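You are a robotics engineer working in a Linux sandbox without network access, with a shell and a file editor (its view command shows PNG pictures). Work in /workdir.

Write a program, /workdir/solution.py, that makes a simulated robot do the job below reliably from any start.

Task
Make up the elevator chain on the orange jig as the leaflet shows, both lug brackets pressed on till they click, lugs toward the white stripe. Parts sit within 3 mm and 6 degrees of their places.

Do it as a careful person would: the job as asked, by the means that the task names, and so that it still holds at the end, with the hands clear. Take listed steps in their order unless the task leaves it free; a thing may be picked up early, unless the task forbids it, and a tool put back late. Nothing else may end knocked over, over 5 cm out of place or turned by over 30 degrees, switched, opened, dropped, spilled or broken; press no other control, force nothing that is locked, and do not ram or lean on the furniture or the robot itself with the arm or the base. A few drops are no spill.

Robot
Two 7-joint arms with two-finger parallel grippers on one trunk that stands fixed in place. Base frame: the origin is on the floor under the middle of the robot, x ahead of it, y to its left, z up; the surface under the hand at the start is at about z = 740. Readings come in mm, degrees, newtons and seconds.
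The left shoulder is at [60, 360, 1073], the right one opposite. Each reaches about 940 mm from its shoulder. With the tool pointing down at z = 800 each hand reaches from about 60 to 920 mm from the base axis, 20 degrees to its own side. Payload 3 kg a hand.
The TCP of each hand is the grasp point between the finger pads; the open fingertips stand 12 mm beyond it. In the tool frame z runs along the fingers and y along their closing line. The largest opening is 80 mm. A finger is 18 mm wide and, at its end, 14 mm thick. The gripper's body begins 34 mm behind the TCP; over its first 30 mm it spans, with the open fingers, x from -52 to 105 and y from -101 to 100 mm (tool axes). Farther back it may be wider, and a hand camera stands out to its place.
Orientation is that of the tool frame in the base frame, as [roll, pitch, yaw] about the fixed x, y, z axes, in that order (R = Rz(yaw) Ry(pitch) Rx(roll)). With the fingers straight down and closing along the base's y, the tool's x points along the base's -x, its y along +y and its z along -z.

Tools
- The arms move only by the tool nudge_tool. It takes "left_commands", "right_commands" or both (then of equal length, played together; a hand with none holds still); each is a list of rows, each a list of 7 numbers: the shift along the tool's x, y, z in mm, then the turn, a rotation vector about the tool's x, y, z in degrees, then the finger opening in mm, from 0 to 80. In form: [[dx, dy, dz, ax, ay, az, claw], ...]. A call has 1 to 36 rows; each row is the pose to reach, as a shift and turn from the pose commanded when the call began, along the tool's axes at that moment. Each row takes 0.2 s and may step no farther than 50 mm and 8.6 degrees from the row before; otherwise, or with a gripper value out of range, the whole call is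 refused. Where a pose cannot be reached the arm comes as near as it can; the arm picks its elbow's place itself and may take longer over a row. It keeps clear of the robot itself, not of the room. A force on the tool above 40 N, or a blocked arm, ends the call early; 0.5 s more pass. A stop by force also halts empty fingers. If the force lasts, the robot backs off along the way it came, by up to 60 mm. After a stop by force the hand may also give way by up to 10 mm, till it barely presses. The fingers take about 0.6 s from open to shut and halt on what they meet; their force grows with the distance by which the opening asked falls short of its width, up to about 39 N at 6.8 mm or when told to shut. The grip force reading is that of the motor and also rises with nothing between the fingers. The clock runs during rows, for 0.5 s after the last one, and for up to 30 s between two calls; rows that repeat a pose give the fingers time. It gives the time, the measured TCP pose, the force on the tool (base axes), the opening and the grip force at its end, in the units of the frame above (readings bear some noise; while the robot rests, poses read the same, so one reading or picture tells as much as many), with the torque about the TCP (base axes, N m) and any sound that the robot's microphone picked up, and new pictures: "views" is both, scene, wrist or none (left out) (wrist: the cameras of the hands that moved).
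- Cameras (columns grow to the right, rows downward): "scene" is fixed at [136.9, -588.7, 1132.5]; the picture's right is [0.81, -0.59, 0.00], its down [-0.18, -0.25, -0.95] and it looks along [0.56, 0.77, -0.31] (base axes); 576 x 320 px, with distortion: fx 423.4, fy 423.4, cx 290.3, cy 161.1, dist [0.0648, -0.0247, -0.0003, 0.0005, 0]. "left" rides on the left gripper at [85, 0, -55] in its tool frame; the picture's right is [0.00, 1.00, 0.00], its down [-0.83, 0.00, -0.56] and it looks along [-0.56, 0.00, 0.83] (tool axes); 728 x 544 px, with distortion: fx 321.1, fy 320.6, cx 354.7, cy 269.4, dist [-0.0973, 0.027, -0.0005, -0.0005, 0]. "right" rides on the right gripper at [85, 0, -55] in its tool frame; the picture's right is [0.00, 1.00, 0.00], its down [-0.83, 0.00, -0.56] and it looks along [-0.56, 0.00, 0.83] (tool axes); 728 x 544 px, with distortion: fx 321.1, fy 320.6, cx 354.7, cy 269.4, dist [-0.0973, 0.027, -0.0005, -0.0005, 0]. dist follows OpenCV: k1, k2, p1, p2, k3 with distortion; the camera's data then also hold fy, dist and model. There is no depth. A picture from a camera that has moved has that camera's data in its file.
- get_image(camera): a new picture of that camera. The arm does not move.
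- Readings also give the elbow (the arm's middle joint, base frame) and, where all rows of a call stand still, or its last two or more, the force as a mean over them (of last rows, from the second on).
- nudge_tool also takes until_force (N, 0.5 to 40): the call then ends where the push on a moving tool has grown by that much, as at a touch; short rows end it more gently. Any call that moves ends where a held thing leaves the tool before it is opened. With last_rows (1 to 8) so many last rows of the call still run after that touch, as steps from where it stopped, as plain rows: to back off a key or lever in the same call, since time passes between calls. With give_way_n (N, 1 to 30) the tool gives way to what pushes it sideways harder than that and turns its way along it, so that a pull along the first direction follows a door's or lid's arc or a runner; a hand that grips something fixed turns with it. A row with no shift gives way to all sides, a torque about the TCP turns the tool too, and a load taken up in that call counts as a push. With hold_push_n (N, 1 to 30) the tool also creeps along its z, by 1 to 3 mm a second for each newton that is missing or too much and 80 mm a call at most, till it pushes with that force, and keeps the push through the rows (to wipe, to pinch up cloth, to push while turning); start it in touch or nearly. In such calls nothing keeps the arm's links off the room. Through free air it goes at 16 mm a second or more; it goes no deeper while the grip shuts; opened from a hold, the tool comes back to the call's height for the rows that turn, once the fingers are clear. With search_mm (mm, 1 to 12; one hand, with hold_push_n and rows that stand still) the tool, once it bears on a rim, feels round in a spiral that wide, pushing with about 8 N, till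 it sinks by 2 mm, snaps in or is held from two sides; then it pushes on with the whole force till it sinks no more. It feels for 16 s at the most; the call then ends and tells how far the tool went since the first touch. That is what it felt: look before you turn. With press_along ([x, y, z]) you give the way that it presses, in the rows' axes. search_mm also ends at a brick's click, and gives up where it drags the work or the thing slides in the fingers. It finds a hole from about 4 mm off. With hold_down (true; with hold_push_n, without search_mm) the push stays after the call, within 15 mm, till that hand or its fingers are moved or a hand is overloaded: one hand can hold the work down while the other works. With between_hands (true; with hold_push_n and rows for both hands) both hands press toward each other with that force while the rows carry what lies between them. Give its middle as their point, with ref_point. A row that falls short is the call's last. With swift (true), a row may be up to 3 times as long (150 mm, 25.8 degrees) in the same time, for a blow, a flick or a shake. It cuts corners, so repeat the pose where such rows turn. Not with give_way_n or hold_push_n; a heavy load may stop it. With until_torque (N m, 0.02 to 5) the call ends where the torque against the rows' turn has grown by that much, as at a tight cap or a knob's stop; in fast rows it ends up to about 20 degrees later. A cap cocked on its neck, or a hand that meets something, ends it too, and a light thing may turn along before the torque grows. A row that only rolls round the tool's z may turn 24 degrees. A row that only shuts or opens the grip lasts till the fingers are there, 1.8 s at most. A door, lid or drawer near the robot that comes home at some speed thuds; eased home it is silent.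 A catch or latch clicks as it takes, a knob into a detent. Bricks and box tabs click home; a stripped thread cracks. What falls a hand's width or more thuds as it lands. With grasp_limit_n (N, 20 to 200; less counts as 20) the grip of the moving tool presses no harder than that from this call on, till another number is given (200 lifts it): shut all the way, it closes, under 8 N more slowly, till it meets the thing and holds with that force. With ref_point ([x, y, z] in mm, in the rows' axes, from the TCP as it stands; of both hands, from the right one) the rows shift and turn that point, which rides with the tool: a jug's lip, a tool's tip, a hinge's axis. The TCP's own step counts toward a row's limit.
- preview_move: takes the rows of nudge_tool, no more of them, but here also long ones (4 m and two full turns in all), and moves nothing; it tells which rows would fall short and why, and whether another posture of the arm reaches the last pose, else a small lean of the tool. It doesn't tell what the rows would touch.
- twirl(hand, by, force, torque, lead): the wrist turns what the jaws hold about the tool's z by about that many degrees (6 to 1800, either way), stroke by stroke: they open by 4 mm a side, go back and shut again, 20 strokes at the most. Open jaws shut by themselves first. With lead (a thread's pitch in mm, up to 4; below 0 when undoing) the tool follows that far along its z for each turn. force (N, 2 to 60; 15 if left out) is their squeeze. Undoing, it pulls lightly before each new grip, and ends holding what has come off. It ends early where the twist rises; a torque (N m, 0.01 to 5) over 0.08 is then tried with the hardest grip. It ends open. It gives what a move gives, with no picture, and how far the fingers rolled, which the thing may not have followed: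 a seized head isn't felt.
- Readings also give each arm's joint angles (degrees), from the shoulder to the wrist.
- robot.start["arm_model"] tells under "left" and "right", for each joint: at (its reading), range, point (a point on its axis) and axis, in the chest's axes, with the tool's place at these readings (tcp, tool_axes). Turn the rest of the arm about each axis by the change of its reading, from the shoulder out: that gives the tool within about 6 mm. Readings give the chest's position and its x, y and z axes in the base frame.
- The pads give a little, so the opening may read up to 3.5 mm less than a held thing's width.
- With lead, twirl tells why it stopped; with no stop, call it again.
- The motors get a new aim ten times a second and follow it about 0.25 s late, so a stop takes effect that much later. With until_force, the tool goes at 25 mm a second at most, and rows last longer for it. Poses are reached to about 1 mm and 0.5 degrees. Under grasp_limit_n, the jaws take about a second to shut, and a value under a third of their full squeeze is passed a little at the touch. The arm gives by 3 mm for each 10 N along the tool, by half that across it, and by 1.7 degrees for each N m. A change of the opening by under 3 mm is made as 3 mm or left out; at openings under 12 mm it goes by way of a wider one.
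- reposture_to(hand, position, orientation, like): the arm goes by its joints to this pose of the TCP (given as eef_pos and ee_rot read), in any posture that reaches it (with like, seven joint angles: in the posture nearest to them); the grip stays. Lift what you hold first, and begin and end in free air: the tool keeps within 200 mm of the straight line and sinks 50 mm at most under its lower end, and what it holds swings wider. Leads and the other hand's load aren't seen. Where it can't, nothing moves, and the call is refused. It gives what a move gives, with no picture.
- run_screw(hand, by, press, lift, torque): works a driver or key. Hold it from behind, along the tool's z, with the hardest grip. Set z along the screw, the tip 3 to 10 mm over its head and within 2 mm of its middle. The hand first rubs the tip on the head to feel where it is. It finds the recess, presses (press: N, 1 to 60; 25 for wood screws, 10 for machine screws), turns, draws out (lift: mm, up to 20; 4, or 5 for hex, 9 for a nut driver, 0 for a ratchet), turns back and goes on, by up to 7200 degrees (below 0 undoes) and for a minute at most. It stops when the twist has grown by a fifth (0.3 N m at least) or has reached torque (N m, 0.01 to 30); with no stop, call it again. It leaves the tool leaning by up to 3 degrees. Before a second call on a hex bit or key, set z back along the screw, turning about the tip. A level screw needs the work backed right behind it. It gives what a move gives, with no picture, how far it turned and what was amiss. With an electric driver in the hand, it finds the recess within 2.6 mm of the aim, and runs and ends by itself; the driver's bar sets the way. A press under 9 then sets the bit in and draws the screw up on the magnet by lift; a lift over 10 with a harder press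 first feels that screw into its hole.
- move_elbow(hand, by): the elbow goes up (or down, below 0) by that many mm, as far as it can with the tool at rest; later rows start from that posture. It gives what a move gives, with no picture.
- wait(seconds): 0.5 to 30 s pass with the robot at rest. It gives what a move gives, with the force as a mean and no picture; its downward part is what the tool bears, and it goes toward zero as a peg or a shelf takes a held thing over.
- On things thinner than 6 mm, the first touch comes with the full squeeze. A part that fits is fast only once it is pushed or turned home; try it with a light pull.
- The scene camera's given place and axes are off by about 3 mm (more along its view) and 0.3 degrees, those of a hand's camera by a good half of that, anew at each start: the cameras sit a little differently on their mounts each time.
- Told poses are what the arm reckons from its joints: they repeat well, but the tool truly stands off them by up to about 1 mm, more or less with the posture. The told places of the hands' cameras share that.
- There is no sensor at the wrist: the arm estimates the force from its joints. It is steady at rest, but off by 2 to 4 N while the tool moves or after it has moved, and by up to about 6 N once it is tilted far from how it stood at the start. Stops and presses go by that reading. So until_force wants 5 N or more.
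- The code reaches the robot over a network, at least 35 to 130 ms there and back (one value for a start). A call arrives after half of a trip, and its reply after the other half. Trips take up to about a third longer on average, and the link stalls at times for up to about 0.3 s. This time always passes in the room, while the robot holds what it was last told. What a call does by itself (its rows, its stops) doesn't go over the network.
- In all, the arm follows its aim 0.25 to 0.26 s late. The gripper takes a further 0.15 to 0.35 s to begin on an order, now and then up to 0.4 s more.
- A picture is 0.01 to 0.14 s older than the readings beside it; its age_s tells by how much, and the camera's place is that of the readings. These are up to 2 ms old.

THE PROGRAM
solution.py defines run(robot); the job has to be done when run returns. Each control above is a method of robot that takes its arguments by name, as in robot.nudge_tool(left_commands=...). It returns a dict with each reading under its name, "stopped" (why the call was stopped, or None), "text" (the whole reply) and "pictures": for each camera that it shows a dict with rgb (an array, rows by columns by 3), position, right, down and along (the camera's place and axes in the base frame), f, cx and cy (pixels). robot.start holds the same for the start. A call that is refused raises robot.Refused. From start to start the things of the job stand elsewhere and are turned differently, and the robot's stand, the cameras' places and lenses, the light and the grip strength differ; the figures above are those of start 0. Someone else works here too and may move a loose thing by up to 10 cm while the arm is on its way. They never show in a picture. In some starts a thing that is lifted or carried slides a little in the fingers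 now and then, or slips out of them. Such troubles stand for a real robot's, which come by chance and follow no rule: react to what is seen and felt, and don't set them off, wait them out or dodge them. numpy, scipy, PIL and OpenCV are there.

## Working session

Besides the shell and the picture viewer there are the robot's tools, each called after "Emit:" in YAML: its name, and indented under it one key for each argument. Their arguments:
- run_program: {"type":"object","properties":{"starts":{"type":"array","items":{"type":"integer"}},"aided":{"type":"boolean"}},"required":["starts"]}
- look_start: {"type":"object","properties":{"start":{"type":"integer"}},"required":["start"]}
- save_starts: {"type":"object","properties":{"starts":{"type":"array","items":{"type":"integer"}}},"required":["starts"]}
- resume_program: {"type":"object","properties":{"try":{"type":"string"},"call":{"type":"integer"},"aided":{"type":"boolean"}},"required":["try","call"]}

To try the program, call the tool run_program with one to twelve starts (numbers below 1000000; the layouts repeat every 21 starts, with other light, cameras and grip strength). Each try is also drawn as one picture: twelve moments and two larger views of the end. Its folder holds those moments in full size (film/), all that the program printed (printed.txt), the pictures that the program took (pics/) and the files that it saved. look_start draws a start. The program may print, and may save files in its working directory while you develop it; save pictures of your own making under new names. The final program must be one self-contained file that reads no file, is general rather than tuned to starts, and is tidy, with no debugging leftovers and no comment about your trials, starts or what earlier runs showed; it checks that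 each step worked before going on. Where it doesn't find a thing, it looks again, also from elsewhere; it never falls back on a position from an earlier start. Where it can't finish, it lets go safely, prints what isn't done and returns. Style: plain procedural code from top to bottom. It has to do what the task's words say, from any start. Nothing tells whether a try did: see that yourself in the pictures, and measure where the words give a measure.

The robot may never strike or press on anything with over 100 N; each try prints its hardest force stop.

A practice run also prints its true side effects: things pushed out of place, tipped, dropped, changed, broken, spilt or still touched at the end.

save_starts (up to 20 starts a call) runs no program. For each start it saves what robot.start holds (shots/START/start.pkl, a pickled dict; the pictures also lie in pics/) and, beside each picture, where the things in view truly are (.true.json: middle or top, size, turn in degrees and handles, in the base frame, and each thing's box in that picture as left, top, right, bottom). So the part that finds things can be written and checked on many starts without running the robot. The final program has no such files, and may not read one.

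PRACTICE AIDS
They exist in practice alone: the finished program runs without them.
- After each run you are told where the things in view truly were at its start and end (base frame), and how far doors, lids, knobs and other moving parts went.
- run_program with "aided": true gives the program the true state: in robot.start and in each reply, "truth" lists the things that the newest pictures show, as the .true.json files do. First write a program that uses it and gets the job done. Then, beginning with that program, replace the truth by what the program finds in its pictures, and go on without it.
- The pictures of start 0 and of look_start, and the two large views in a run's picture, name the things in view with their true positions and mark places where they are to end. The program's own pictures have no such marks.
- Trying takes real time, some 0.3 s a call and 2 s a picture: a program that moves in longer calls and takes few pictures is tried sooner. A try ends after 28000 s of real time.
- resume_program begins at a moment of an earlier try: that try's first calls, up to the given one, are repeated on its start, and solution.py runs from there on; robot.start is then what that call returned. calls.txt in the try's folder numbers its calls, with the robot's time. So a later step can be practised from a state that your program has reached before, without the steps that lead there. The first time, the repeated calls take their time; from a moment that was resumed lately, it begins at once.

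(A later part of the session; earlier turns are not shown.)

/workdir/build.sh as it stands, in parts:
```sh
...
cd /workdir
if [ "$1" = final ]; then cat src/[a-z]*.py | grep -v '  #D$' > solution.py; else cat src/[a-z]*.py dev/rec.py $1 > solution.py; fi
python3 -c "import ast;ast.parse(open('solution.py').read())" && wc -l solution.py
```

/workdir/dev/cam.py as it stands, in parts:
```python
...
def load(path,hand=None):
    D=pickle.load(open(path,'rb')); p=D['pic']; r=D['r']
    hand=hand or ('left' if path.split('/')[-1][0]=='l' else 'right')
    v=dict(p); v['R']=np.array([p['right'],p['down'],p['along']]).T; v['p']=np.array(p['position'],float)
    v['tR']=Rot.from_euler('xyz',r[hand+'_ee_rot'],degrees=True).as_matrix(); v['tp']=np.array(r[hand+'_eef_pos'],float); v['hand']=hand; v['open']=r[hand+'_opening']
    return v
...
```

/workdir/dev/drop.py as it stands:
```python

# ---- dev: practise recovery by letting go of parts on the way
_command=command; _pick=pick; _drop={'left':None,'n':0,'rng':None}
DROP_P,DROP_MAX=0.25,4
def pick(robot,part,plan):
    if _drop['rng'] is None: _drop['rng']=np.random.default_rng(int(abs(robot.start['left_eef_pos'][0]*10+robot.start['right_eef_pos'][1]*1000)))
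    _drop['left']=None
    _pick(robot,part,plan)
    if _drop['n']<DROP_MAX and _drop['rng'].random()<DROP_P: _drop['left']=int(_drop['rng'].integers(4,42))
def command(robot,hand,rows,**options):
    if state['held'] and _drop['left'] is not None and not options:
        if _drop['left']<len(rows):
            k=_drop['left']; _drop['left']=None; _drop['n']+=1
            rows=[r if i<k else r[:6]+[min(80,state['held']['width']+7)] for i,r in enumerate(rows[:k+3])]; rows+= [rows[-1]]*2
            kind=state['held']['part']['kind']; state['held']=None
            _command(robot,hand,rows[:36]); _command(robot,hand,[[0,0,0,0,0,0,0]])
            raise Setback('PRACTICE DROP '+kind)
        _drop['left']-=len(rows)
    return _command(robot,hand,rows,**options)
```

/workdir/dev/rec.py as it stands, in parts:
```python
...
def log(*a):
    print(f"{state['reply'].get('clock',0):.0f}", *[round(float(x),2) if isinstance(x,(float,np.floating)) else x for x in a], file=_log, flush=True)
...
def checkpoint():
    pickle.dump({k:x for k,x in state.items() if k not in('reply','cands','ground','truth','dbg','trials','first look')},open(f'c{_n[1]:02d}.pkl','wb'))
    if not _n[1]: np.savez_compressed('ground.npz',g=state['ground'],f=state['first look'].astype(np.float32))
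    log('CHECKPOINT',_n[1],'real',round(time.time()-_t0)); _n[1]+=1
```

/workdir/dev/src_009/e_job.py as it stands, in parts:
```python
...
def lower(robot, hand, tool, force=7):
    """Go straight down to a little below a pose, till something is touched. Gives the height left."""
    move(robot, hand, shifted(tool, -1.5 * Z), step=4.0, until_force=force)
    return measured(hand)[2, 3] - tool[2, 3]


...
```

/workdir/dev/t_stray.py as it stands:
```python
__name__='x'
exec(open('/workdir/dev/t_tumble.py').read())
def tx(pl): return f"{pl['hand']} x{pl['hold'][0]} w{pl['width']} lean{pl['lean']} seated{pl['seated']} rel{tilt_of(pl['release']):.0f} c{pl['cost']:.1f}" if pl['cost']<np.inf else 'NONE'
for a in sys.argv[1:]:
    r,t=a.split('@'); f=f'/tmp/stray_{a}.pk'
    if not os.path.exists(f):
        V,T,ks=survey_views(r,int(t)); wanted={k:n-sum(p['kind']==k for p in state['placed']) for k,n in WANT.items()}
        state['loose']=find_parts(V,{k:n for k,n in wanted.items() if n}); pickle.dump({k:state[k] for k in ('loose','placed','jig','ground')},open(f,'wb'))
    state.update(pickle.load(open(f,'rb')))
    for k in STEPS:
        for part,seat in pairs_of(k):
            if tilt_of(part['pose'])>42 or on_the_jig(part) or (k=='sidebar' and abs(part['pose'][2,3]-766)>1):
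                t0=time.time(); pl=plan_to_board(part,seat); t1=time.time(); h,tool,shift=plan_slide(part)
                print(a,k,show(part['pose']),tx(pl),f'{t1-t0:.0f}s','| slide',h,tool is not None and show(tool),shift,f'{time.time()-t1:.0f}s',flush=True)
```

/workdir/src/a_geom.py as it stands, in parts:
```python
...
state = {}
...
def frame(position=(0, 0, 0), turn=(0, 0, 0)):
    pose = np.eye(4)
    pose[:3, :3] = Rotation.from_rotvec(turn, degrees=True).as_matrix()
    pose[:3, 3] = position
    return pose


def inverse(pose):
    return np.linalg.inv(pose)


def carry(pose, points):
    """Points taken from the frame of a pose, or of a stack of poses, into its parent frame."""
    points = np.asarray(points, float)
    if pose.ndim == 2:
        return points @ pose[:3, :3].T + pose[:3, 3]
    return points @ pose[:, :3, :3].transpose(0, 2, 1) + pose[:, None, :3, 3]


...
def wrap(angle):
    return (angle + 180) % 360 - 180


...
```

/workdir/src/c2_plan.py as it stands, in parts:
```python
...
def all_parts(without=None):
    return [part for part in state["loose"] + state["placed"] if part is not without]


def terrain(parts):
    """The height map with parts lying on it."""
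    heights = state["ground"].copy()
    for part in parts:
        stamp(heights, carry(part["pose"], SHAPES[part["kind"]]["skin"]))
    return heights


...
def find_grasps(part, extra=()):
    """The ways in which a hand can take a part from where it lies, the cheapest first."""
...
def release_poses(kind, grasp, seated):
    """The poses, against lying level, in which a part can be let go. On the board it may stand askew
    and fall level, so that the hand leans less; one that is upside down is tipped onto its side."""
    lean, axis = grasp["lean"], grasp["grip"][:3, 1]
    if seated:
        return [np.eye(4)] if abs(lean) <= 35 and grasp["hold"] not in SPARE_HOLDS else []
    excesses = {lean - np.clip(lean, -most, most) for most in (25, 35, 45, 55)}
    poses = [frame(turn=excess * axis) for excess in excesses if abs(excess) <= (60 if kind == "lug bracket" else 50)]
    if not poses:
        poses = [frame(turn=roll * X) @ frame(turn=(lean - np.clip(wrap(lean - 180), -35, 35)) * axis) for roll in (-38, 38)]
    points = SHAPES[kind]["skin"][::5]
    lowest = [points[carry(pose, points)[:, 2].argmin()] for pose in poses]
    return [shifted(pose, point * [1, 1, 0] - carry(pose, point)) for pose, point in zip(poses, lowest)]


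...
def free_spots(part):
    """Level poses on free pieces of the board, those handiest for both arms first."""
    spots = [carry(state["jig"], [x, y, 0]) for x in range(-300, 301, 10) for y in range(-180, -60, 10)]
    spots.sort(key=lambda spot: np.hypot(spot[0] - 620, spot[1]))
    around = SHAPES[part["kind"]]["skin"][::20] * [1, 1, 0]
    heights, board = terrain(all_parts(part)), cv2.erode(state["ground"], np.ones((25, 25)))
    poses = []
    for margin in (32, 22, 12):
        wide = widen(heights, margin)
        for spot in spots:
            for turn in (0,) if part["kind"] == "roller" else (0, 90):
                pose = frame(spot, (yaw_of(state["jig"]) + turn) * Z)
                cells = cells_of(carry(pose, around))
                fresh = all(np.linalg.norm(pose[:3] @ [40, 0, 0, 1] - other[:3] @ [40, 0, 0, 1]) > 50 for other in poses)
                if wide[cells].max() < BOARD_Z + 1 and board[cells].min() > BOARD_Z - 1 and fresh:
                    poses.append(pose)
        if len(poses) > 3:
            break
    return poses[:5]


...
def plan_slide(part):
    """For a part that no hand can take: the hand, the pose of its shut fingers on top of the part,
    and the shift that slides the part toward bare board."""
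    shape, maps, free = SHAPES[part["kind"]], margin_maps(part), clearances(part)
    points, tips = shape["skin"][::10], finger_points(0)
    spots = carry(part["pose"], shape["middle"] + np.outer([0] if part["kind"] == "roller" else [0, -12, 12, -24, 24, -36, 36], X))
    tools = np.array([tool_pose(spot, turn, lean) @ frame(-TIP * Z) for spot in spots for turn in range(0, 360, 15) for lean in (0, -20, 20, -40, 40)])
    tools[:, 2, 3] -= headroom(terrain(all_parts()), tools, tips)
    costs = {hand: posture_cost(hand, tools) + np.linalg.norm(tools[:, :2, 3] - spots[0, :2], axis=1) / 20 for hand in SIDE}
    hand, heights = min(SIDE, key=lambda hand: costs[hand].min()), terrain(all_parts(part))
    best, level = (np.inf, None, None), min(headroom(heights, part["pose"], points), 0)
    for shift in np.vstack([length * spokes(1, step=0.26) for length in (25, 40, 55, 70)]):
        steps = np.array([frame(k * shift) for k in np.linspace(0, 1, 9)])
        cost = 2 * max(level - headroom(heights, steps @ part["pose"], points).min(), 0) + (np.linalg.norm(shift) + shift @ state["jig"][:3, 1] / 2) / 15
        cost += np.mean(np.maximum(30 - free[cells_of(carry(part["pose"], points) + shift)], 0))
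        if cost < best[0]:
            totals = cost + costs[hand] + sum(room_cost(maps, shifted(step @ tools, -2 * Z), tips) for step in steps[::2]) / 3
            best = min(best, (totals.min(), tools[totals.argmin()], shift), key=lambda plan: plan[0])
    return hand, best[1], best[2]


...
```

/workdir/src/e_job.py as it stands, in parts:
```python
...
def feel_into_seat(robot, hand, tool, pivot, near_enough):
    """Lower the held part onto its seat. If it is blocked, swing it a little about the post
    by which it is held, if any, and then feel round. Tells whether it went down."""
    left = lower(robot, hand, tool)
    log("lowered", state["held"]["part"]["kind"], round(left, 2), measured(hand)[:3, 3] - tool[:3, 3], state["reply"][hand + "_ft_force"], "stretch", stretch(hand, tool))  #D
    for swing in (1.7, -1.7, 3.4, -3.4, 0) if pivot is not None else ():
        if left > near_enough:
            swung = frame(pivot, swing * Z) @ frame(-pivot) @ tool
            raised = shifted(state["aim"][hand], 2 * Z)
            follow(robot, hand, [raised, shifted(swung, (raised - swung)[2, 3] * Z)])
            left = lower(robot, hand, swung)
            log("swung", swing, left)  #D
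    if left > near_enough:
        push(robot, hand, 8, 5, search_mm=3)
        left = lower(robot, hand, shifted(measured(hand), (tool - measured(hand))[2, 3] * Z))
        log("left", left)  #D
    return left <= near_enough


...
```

```bash
cd /workdir; grep -v -E "^[0-9]+ (view|bearer|CHECK|stop .* touch)" runs/013_start22/log.txt | sed -E "s/\('(rol|lug)'[^)]*\),? ?//g" | cut -c1-230
```

```text
483 resumed /workdir/runs/011_start22 69
508 reposture left [  8. -16. -17. 147.  -6.  48.  -5.]
522 seated? bush link 0.19 1079 4.56 TRUTH [710.0, -186.0, 769.0] y-82.0 t149 d[59.99 -1.33 14.3 ]
522 survey [('sid', 648, -330, 766, 0, 0.71), ('sid', 704, -330, 766, 0, 0.68), ('bus', 703, -186, 781, 151, 0.7), ('sid', 717, -197, 794, 75, 0.47)]
588 seated? bush link 0.16 1884 6.65 TRUTH [710.0, -186.0, 769.0] y-82.0 t149 d[59.99 -1.33 14.3 ]
588 survey [('sid', 648, -330, 766, 0, 0.69), ('sid', 704, -330, 766, 0, 0.66), ('bus', 703, -186, 781, 151, 0.68)]
622 reposture right [-29. -16.  20. 147.   7.  49. -15.]
654 seated? bush link 0.19 2776 5.36 TRUTH [710.0, -186.0, 769.0] y-82.0 t149 d[59.99 -1.33 14.3 ]
654 survey [('sid', 648, -330, 766, 0, 0.7), ('sid', 704, -330, 766, 0, 0.67), ('bus', 703, -186, 781, 151, 0.69), ('sid', 691, -201, 762, 6, 0.51)]
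654 no plan bush link [ 702.96 -186.37  780.95] y98.3 t150.6
654 SLIDE bush link [ 702.96 -186.37  780.95] y98.3 t150.6 right [ 709.47 -185.54  800.26] y180.0 t180.0 [ 3.26 24.79  0.  ]
699 push 8 {} [ 710.1 -162.3  793.1] [0.2, -4.0, 9.9] None
700 eased [ 710.3 -161.8  793.1] [0.6, -2.0, 3.8]
700 SETBACK a bush link lies where no hand can take it [ 710.3 -161.8  793.1]
725 reposture left [ 12. -17. -21. 147.  -8.  49.  -4.]
738 survey [('sid', 648, -330, 766, 0, 0.69), ('sid', 704, -330, 766, 0, 0.69), ('sid', 689, -201, 766, 0, 0.65), ('bus', 712, -165, 781, 179, 0.72)]
738 PLAN bush link [ 712.3  -165.43  781.24] y103.6 t179.3 -> [620.12 -30.21 753.94] t142 right 180 29.0 49.0 43.07 False
774 measure bush link [ 712.43 -165.66  781.4 ] y103.7 t179.8 moved [ 0.14 -0.23  0.17] 0.63 336 TRUTH [712.0, -166.0, 768.0] y-76.0 t180 d[0.48 0.34 0.05]
778 down [-0.29  0.05 -0.3 ] stretch 597.32 [  2.  47.  16.  94. -18.  41. -76.]
780 grip True 28.5 41.0 [-0.2, 0.1, 1.0]
784 in hand [ 0.1   0.03 -0.01] [0.   0.07 0.03] 0.72 [0.23 0.05 0.04] [0.01 0.21 0.05] 0.74 127
788 board 14.88
789 SETBACK a bush link does not lie level on the board [597.9  33.9 799.2]
796 reposture right [ 21. -18. -30. 147. -12.  49.  -0.]
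829 survey [('sid', 689, -201, 766, 0, 0.7), ('sid', 648, -330, 766, 0, 0.7), ('sid', 704, -330, 766, 0, 0.68), ('bus', 614, 37, 782, 180, 0.81)]
829 PLAN bush link [614.5   37.34 781.61] y102.2 t179.7 -> [600.12 -20.19 753.94] t142 left 180 29.0 49.0 43.07 False
870 measure bush link [614.45  37.94 781.83] y102.1 t179.7 moved [-0.05  0.59  0.22] 0.73 336 TRUTH [614.0, 37.0, 768.0] y-78.0 t180 d[0.43 1.   0.48]
874 down [0.19 0.49 0.43] stretch 559.49 [ 23.  40.   7. 105.  -9.  36. -42.]
875 grip True 28.5 41.6 [1.6, 1.3, 0.0]
878 in hand [0.05 0.06 0.01] [ 0.02 -0.09 -0.12] 0.69 [-0.23  0.08  0.47] [ 0.11 -0.5  -0.14] 0.74 129
882 board 0.58
884 SETBACK a bush link does not lie level on the board [579.3  43.9 784.5]
891 reposture left [ 32. -20. -42. 146. -17.  50.   4.]
925 survey [('sid', 648, -330, 766, 0, 0.71), ('sid', 689, -201, 766, 0, 0.69), ('sid', 704, -330, 766, 0, 0.69), ('bus', 579, 43, 769, 108, 0.71)]
925 PLAN bush link [578.97  43.39 769.04] y89.8 t107.8 -> [600.12 -20.19 753.94] t30 left 75 15.0 35.0 19.06 False
966 measure bush link [578.42  43.27 768.83] y89.8 t108.5 moved [-0.54 -0.12 -0.22] 0.72 425 TRUTH [592.0, 43.0, 765.0] y-90.0 t108 d[-0.91  0.23 -0.4 ]
971 down [-0.78 -0.31  0.48] stretch 675.95 [22. 61. 10. 67.  7. 82. 26.]
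972 grip True 14.2 41.0 [-1.0, 0.0, -0.1]
976 in hand [-0.    0.17  0.03] [ 0.07 -0.15  1.12] 0.51 [ 0.2   2.23 -0.92] [ 0.06 -1.56 -1.83] 0.57 191
981 board -1.0
982 PLAN bush link [600.12 -20.19 753.94] y90.0 t0.0 -> [ 769.99 -187.33  769.95] t0 right 0 29.0 49.0 0.0 True
989 reposture left [ 37. -22. -46. 146. -20.  51.   5.]
998 measure bush link [601.5  -19.4  754.13] y88.9 t0.1 moved [1.38 0.79 0.2 ] 0.66 532 TRUTH [601.0, -19.0, 768.0] y-91.0 t0 d[ 0.49 -0.41 -0.52]
1002 down [-0.34  0.09  0.  ] stretch 560.62 [ 11.  45.  22. 104. -26.  36. -40.]
1004 grip True 28.5 41.0 [-0.4, -0.8, 2.2]
1009 in hand [ 0.18 -0.04  0.04] [-0.07  0.03  0.  ] 0.51 [ 0.07 -0.08  0.3 ] [-0.18 -0.1   0.06] 0.5 448
1014 lowered bush link 0.09 [0.11 0.05 0.09] [0.2, 0.4, 1.7] stretch 648.15
1018 seated? bush link 0.64 228 0.38 TRUTH [771.0, -187.0, 784.0] y-90.0 t0 d[-0.69 -0.2  -0.7 ]
```

```bash
cd /workdir; grep -E "^78[4-9] " runs/013_start22/log.txt | cut -c1-200; python3 - <<'EOF'
def sub(p,old,new):
    s=open(p).read(); assert s.count(old)==1,(p,old,s.count(old)); open(p,'w').write(s.replace(old,new))
p='src/c2_plan.py'
sub(p,'''        poses = [frame(turn=roll * X) @ frame(turn=(lean - np.clip(wrap(lean - 180), -35, 35)) * axis) for roll in (-38, 38)]
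''','''        flipped = frame(turn=180 * Z) @ frame(turn=(lean - np.clip(wrap(lean - 180), -35, 35)) * axis)
        poses = [frame(turn=roll * X) @ flipped for roll in (-38, 38)]
''')
sub(p,"for y in range(-180, -60, 10)]","for y in range(-160, -60, 10)]")
p='src/e_job.py'
sub(p,'''    left = lower(robot, hand, tool)
    log("board", left)  #D
''','''    left = lower(robot, hand, tool)
    if left > 4:
        left = lower(robot, hand, tool, force=9)
    log("board", left)  #D
''')
EOF
./build.sh dev/resume.py
```

```text
784 view 38
784 in hand [ 0.1   0.03 -0.01] [0.   0.07 0.03] 0.72 [0.23 0.05 0.04] [0.01 0.21 0.05] 0.74 127
788 stop right touch [ -0.89  -9.63 -13.27] [-0.9, 1.0, -1.1]
788 board 14.88
789 SETBACK a bush link does not lie level on the board [597.9  33.9 799.2]
1645 solution.py
```

Emit:
resume_program:
  try: "011_start28"
  call: 498
  aided: true

```text
start 28: the program ran to its end; ended at 1106 s after 65 calls; force stops 0; side effects: none; picture: runs/014_start28/film.png
truly, at the start (base frame, mm): pin link middle [857.0, 269.0, 773.0], turned -133.0 degrees; pin link middle [572.0, 360.0, 773.0], turned -50.0 degrees; bush link middle [735.0, 397.0, 768.0], turned 28.0 degrees; inner sidebar middle [704.0, -230.0, 768.0], turned -90.0 degrees; bush link middle [544.0, 198.0, 754.0], turned 87.0 degrees; inner sidebar middle [648.0, -230.0, 768.0], turned -90.0 degrees; bush link middle [855.0, 84.0, 768.0], turned -74.0 degrees; inner sidebar middle [690.0, -100.0, 768.0], turned -90.0 degrees; chain roller middle [642.0, 180.0, 763.0], turned -47.0 degrees; chain roller middle [860.0, -7.0, 763.0], turned -45.0 degrees; chain roller middle [553.0, -103.0, 758.0], turned -60.0 degrees; chain roller middle [547.0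, 29.0, 756.0], turned -127.0 degrees; chain roller middle [588.0, -204.0, 763.0], turned 28.0 degrees; chain roller middle [620.0, -135.0, 763.0], turned -90.0 degrees; lug bracket middle [825.0, -230.0, 781.0], turned -90.0 degrees; lug bracket middle [763.0, -230.0, 781.0], turned -90.0 degrees
truly, at the end (base frame, mm): pin link middle [770.0, 103.0, 785.0], turned -91.0 degrees; pin link middle [770.0, -24.0, 785.0], turned 91.0 degrees; bush link middle [771.0, 167.0, 784.0], turned 91.0 degrees; inner sidebar middle [687.0, -183.0, 763.0], turned -92.0 degrees; bush link middle [770.0, 40.0, 784.0], turned -91.0 degrees; inner sidebar middle [770.0, 40.0, 795.0], turned 89.0 degrees; bush link middle [770.0, -88.0, 784.0], turned -90.0 degrees; inner sidebar middle [771.0, 167.0, 795.0], turned -89.0 degrees; chain roller middle [770.0, 72.0, 783.0], turned -60.0 degrees; chain roller middle [770.0, 8.0, 783.0], turned 114.0 degrees; chain roller middle [772.0, 135.0, 783.0], turned 139.0 degrees; chain roller middle [770.0, -119.0, 783.0], turned 144.0 degrees; chain roller middle [770.0, -56.0, 783.0], turned -12.0 degrees; lug bracket middle [825.0, -230.0, 781.0], turned -90.0 degrees; lug bracket middle [763.0, -230.0, 781.0], turned -90.0 degrees
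Not done: enough practice. Parts not yet on the jig: {'pin link': 0, 'bush link': 0, 'roller': 0, 'sidebar': 1, 'lug bracket': 2}
```

Emit:
resume_program:
  try: "011_start23"
  call: 501
  aided: true

```text
start 23: the program ran to its end; ended at 1389 s after 118 calls; force stops 0; side effects: none; picture: runs/015_start23/film.png
truly, at the start (base frame, mm): pin link middle [860.0, 385.0, 773.0], turned 42.0 degrees; pin link middle [763.0, 310.0, 773.0], turned -90.0 degrees; bush link middle [704.0, 310.0, 768.0], turned -90.0 degrees; inner sidebar middle [704.0, -230.0, 768.0], turned -90.0 degrees; bush link middle [622.0, 392.0, 768.0], turned -13.0 degrees; inner sidebar middle [648.0, -230.0, 768.0], turned -90.0 degrees; bush link middle [847.0, 285.0, 768.0], turned -179.0 degrees; inner sidebar middle [690.0, -100.0, 768.0], turned -90.0 degrees; chain roller middle [588.0, 230.0, 763.0], turned 178.0 degrees; chain roller middle [595.0, 293.0, 763.0], turned 88.0 degrees; chain roller middle [844.0, 211.0, 763.0], turned -38.0 degrees; chain roller middle [840.0, 111.0, 763.0], turned 10.0 degrees; chain roller middle [566.0, -253.0, 763.0], turned -99.0 degrees; chain roller middle [553.0, 150.0, 758.0], turned 72.0 degrees; lug bracket middle [825.0, -230.0, 781.0], turned -90.0 degrees; lug bracket middle [763.0, -230.0, 781.0], turned -90.0 degrees
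truly, at the end (base frame, mm): pin link middle [770.0, 104.0, 785.0], turned 89.0 degrees; pin link middle [770.0, -24.0, 785.0], turned -91.0 degrees; bush link middle [771.0, 40.0, 784.0], turned -90.0 degrees; inner sidebar middle [770.0, -87.0, 795.0], turned -90.0 degrees; bush link middle [771.0, 167.0, 784.0], turned -89.0 degrees; inner sidebar middle [771.0, 40.0, 795.0], turned -90.0 degrees; bush link middle [770.0, -87.0, 784.0], turned 90.0 degrees; inner sidebar middle [771.0, 168.0, 795.0], turned -89.0 degrees; chain roller middle [770.0, -56.0, 783.0], turned 79.0 degrees; chain roller middle [771.0, 199.0, 783.0], turned -102.0 degrees; chain roller middle [771.0, 135.0, 783.0], turned -143.0 degrees; chain roller middle [772.0, 8.0, 783.0], turned 10.0 degrees; chain roller middle [770.0, -119.0, 783.0], turned 97.0 degrees; chain roller middle [771.0, 72.0, 783.0], turned -66.0 degrees; lug bracket middle [825.0, -230.0, 781.0], turned -90.0 degrees; lug bracket middle [763.0, -230.0, 781.0], turned -90.0 degrees
Not done: enough practice. Parts not yet on the jig: {'pin link': 0, 'bush link': 0, 'roller': 0, 'sidebar': 0, 'lug bracket': 2}
```

```bash
cd /workdir; for r in runs/014* runs/015*; do echo $r; grep -v -E "^[0-9]+ (view|bearer|CHECK|reposture)" $r/log.txt | sed -E "s/\('(rol|lug)'[^)]*\),? ?//g" | cut -c1-200; done
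```

```text
runs/014_start28
971 resumed /workdir/runs/011_start28 144
1010 survey [('sid', 648, -230, 766, 0, 0.65), ('sid', 688, -183, 761, 14, 0.67)]
1010 no plan sidebar [ 687.56 -183.05  760.81] y88.3 t14.0
1010 PLAN sidebar [ 648.22 -229.81  766.  ] y90.1 t0.0 -> [620.04   0.01 753.94] t0 right 0 29.0 49.0 13.67 False
1048 measure sidebar [ 647.76 -229.66  765.99] y89.8 t3.0 moved [-0.46  0.16 -0.01] 0.66 421 TRUTH [648.0, -230.0, 768.0] y-90.0 t0 d[-0.35  0.33 -0.01]
1052 down [-0.17 -0.15  0.8 ] stretch 517.82 [ 15.  36.  -4. 115.   5.  29.  97.]
1054 grip True 28.3 37.0 [-1.4, 1.5, 1.2]
1060 in hand [ 0.11  0.11 -0.02] [ 0.01 -0.11  0.11] 0.58 [ 0.08  0.15 -0.24] [ 0.19 -0.23  0.03] 0.62 163
1065 board 0.21
1066 PLAN sidebar [620.04   0.01 753.94] y-90.0 t0.0 -> [770.05  39.97 792.94] t0 left 0 29.0 49.0 0.78 True
1081 measure sidebar [620.48  -0.26 753.81] y-90.1 t0.5 moved [ 0.44 -0.27 -0.13] 0.65 424 TRUTH [621.0, 0.0, 756.0] y90.0 t0 d[-0.53 -0.26 -0.19]
1085 down [ 0.34 -0.2  -0.  ] stretch 586.68 [ 18.  47.  16.  97. -19.  38. -46.]
1087 grip True 28.3 37.0 [-0.2, 0.4, 0.3]
1092 in hand [0.24 0.14 0.03] [ 0.03 -0.05 -0.23] 0.6 [0.32 0.16 0.07] [ 0.6  -0.08 -0.24] 0.62 326
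1095 lowered sidebar 0.19 [ 0.79 -0.07  0.19] [-0.6, 1.9, 2.6] stretch 692.9
1099 seated? sidebar 0.7 144 0.69 TRUTH [770.0, 40.0, 795.0] y89.0 t0 d[-0.36 -0.01 -0.06]
runs/015_start23
1158 resumed /workdir/runs/011_start23 148
1195 survey [('sid', 714, 39, 754, 0, 0.72), ]
1195 no plan sidebar [714.13  38.85 754.  ] y92.4 t0.0
1195 SLIDE sidebar [714.13  38.85 754.  ] y92.4 t0.0 left [714.13  38.85 770.  ] y180.0 t180.0 [-24.79  -3.26  -0.  ]
1218 stop left touch [-0.77 -0.45 -5.5 ] [3.4, -1.2, 1.8]
1223 push 8 {} [690.2  36.1 770. ] [4.2, -1.4, 6.1] None
1224 eased [689.7  35.7 770. ] [2.4, 0.4, 3.8]
1224 SETBACK a sidebar lies where no hand can take it [689.7  35.7 770. ]
1258 survey [('sid', 689, 36, 754, 0, 0.77), ]
1258 no plan sidebar [688.77  36.18 754.  ] y92.5 t0.0
1258 SLIDE sidebar [688.77  36.18 754.  ] y92.5 t0.0 left [688.77  36.18 770.  ] y180.0 t180.0 [-24.79  -3.26  -0.  ]
1282 stop left touch [ 0.67 -0.28 -5.4 ] [2.3, -0.2, 1.1]
1287 push 8 {} [664.7  33.8 770. ] [3.8, 0.5, 6.2] None
1288 eased [663.9  33.6 769.9] [4.0, 0.4, 4.4]
1288 SETBACK a sidebar lies where no hand can take it [663.9  33.6 769.9]
1322 survey [('sid', 665, 33, 754, 0, 0.77), ]
1322 PLAN sidebar [664.54  33.41 754.  ] y92.4 t0.0 -> [620.24  -0.45 754.  ] t0 right 15 29.0 49.0 15.56 False
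1339 measure sidebar [664.69  33.73 753.69] y92.3 t0.4 moved [ 0.14  0.32 -0.31] 0.63 420 TRUTH [664.0, 34.0, 756.0] y-88.0 t180 d[ 0.68 -0.27 -0.31]
1344 down [-0.24 -0.2  -0.02] stretch 626.86 [ 11.  58.  26.  85. -13.  35. -57.]
1346 grip True 28.2 29.7 [0.9, 1.0, -0.8]
1347 in hand [ 0.02  0.02 -0.  ] [ 0.   -0.07 -0.18] 0.55 [ 0.19  0.   -0.15] [ 0.56 -0.25 -0.31] 0.55 162
1350 board 0.22
1352 PLAN sidebar [620.24  -0.45 754.  ] y90.0 t0.0 -> [770.24  39.57 793.01] t0 left 0 29.0 49.0 0.81 True
1366 measure sidebar [620.09  -0.55 754.47] y90.3 t0.7 moved [-0.15 -0.1   0.47] 0.65 424 TRUTH [620.0, -1.0, 756.0] y-90.0 t180 d[0.1  0.43 0.47]
1369 down [ 0.12 -0.39 -0.4 ] stretch 586.7 [ 20.  47.  14.  98. -16.  38. -47.]
1371 grip True 28.5 29.9 [2.2, -0.3, 1.1]
1375 in hand [-0.02  0.02  0.01] [-0.01  0.1  -0.18] 0.6 [0.13 0.03 0.21] [-0.18  0.05 -0.21] 0.61 330
1378 lowered sidebar -0.09 [ 0.36  0.01 -0.09] [1.2, 0.5, 4.6] stretch 693.95
1382 seated? sidebar 0.67 147 0.61 TRUTH [771.0, 40.0, 795.0] y-90.0 t180 d[-0.58  0.07  0.01]
```

```bash
cd /workdir; export OMP_NUM_THREADS=1; cat > /tmp/t.py <<'EOF'
exec(open('/workdir/dev/off.py').read())
r='runs/015_start23'; c=pickle.load(open(r+'/c00.pkl','rb')); state.update(c); state['ground']=np.load(r+'/ground.npz')['g']
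p=[p for p in state['loose'] if p['kind']=='sidebar'][0]; print([(q['kind'],q['pose'][:3,3]) for q in state['loose']])
for x in (689,664):
    p['pose'][0,3]=x; G=find_grasps(p); print(x,len(G),[(g['hand'],g['hold'][0],g['lean'],round(g['cost'],1)) for g in G[:6]])
h=terrain(all_parts()); cv2.imwrite('pics/sheet.png',cv2.applyColorMap(np.clip((h[60:520,300:1100]-738)*4,0,255).astype(np.uint8),cv2.COLORMAP_TURBO)[::-1,::-1])
print(state['jig'],h[200:300:10,676])
EOF
python3 /tmp/t.py
```

```text
[('sidebar', array([714.13,  38.85, 754.  ])), ('lug bracket', array([ 763.16, -230.45,  766.  ])), ('lug bracket', array([ 825.09, -230.31,  766.  ]))]
689 2 [('left', -18, np.int64(15), np.float64(14.8)), ('right', -18, np.int64(-15), np.float64(17.0))]
664 2 [('left', -18, np.int64(15), np.float64(14.5)), ('right', -18, np.int64(-15), np.float64(16.5))]
[[  0.     1.    -0.   770.24]
 [ -1.     0.     0.    39.57]
 [  0.     0.     1.   754.01]
 [  0.     0.     0.     1.  ]] [754.   758.   758.   758.   754.   754.   754.01 754.01 754.01 754.01]
```

View /workdir/pics/sheet.png

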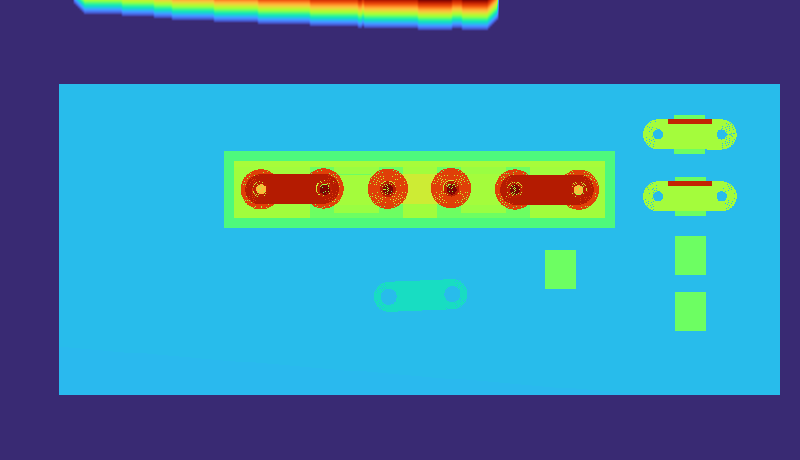

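```bash
cd /workdir; export OMP_NUM_THREADS=1; python3 - <<'EOF'
def sub(p,old,new):
    s=open(p).read(); assert s.count(old)==1,(p,old,s.count(old)); open(p,'w').write(s.replace(old,new))
p='src/c2_plan.py'
sub(p,''' + (np.linalg.norm(shift) + shift @ state["jig"][:3, 1] / 2) / 15
''',''' + np.linalg.norm(shift) / 20
        cost += max(carry(inverse(state["jig"]), spots[0] + shift)[1] + 125, 0) / 10
''')
sub(p,"for length in (25, 40, 55, 70)]","for length in (25, 45, 65, 85)]")
sub(p,"that slides the part toward bare board.","that slides the part toward bare board, well in front of the jig.")
sub('dev/rec.py',"'real',round(time.time()-_t0))","'real',round(time.time()-_t0),'MB',__import__('resource').getrusage(0).ru_maxrss//1024)")
EOF
python3 dev/t_stray.py 009_start1@331 009_start4@234 011_start23@1158 011_start21@765 011_start22@483 011_start28@971 011_start30@446 | cut -c1-250; sed -i 's/DROP_P,DROP_MAX=0.25,4/DROP_P,DROP_MAX=0.22,4/; s/integers(4,42)/integers(4,36)/' dev/drop.py; ./build.sh dev/drop.py
```

```text
009_start1@331 bush link [734.24 -65.62 780.53] yaw 89.9 tilt 149.7 NONE 1s | slide right [727.51 -65.57 799.22] yaw 180.0 tilt 180.0 [-84.27  11.09   0.  ] 2s
009_start4@234 bush link [841.8  220.69 769.26] yaw 107.1 tilt 107.3 left x-31.75 w15.0 lean-80 seatedFalse rel25 c20.1 3s | slide left [825.64 215.92 791.92] yaw 15.0 tilt 160.0 [  3.26 -24.79   0.  ] 1s
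011_start23@1158 sidebar [713.96  38.81 754.  ] yaw 92.5 tilt 0.0 NONE 1s | slide left [713.96  38.81 770.  ] yaw 180.0 tilt 180.0 [-64.44  -8.48  -0.  ] 2s
011_start21@765 sidebar [777.12 -60.26 796.34] yaw 89.8 tilt 7.1 right x0 w29.0 lean10 seatedFalse rel0 c4.9 2s | slide right [777.33 -60.12 814.41] yaw -90.0 tilt 180.0 [-78.53 -32.53  -0.  ] 2s
011_start22@483 bush link [ 702.88 -186.51  781.37] yaw 98.3 tilt 151.1 NONE 1s | slide right [ 709.27 -185.61  800.45] yaw 180.0 tilt 180.0 [ 3.26 24.79  0.  ] 1s
011_start28@971 sidebar [ 687.67 -183.41  760.62] yaw 88.2 tilt 14.4 NONE 1s | slide right [ 687.22 -183.19  780.19] yaw 180.0 tilt 180.0 [15.22 19.83  0.  ] 1s
011_start30@446 bush link [ 728.93 -155.76  780.49] yaw 98.9 tilt 150.4 NONE 1s | slide right [ 722.43 -156.8   799.69] yaw 180.0 tilt 180.0 [-11.09  84.27   0.  ] 1s
1637 solution.py
```

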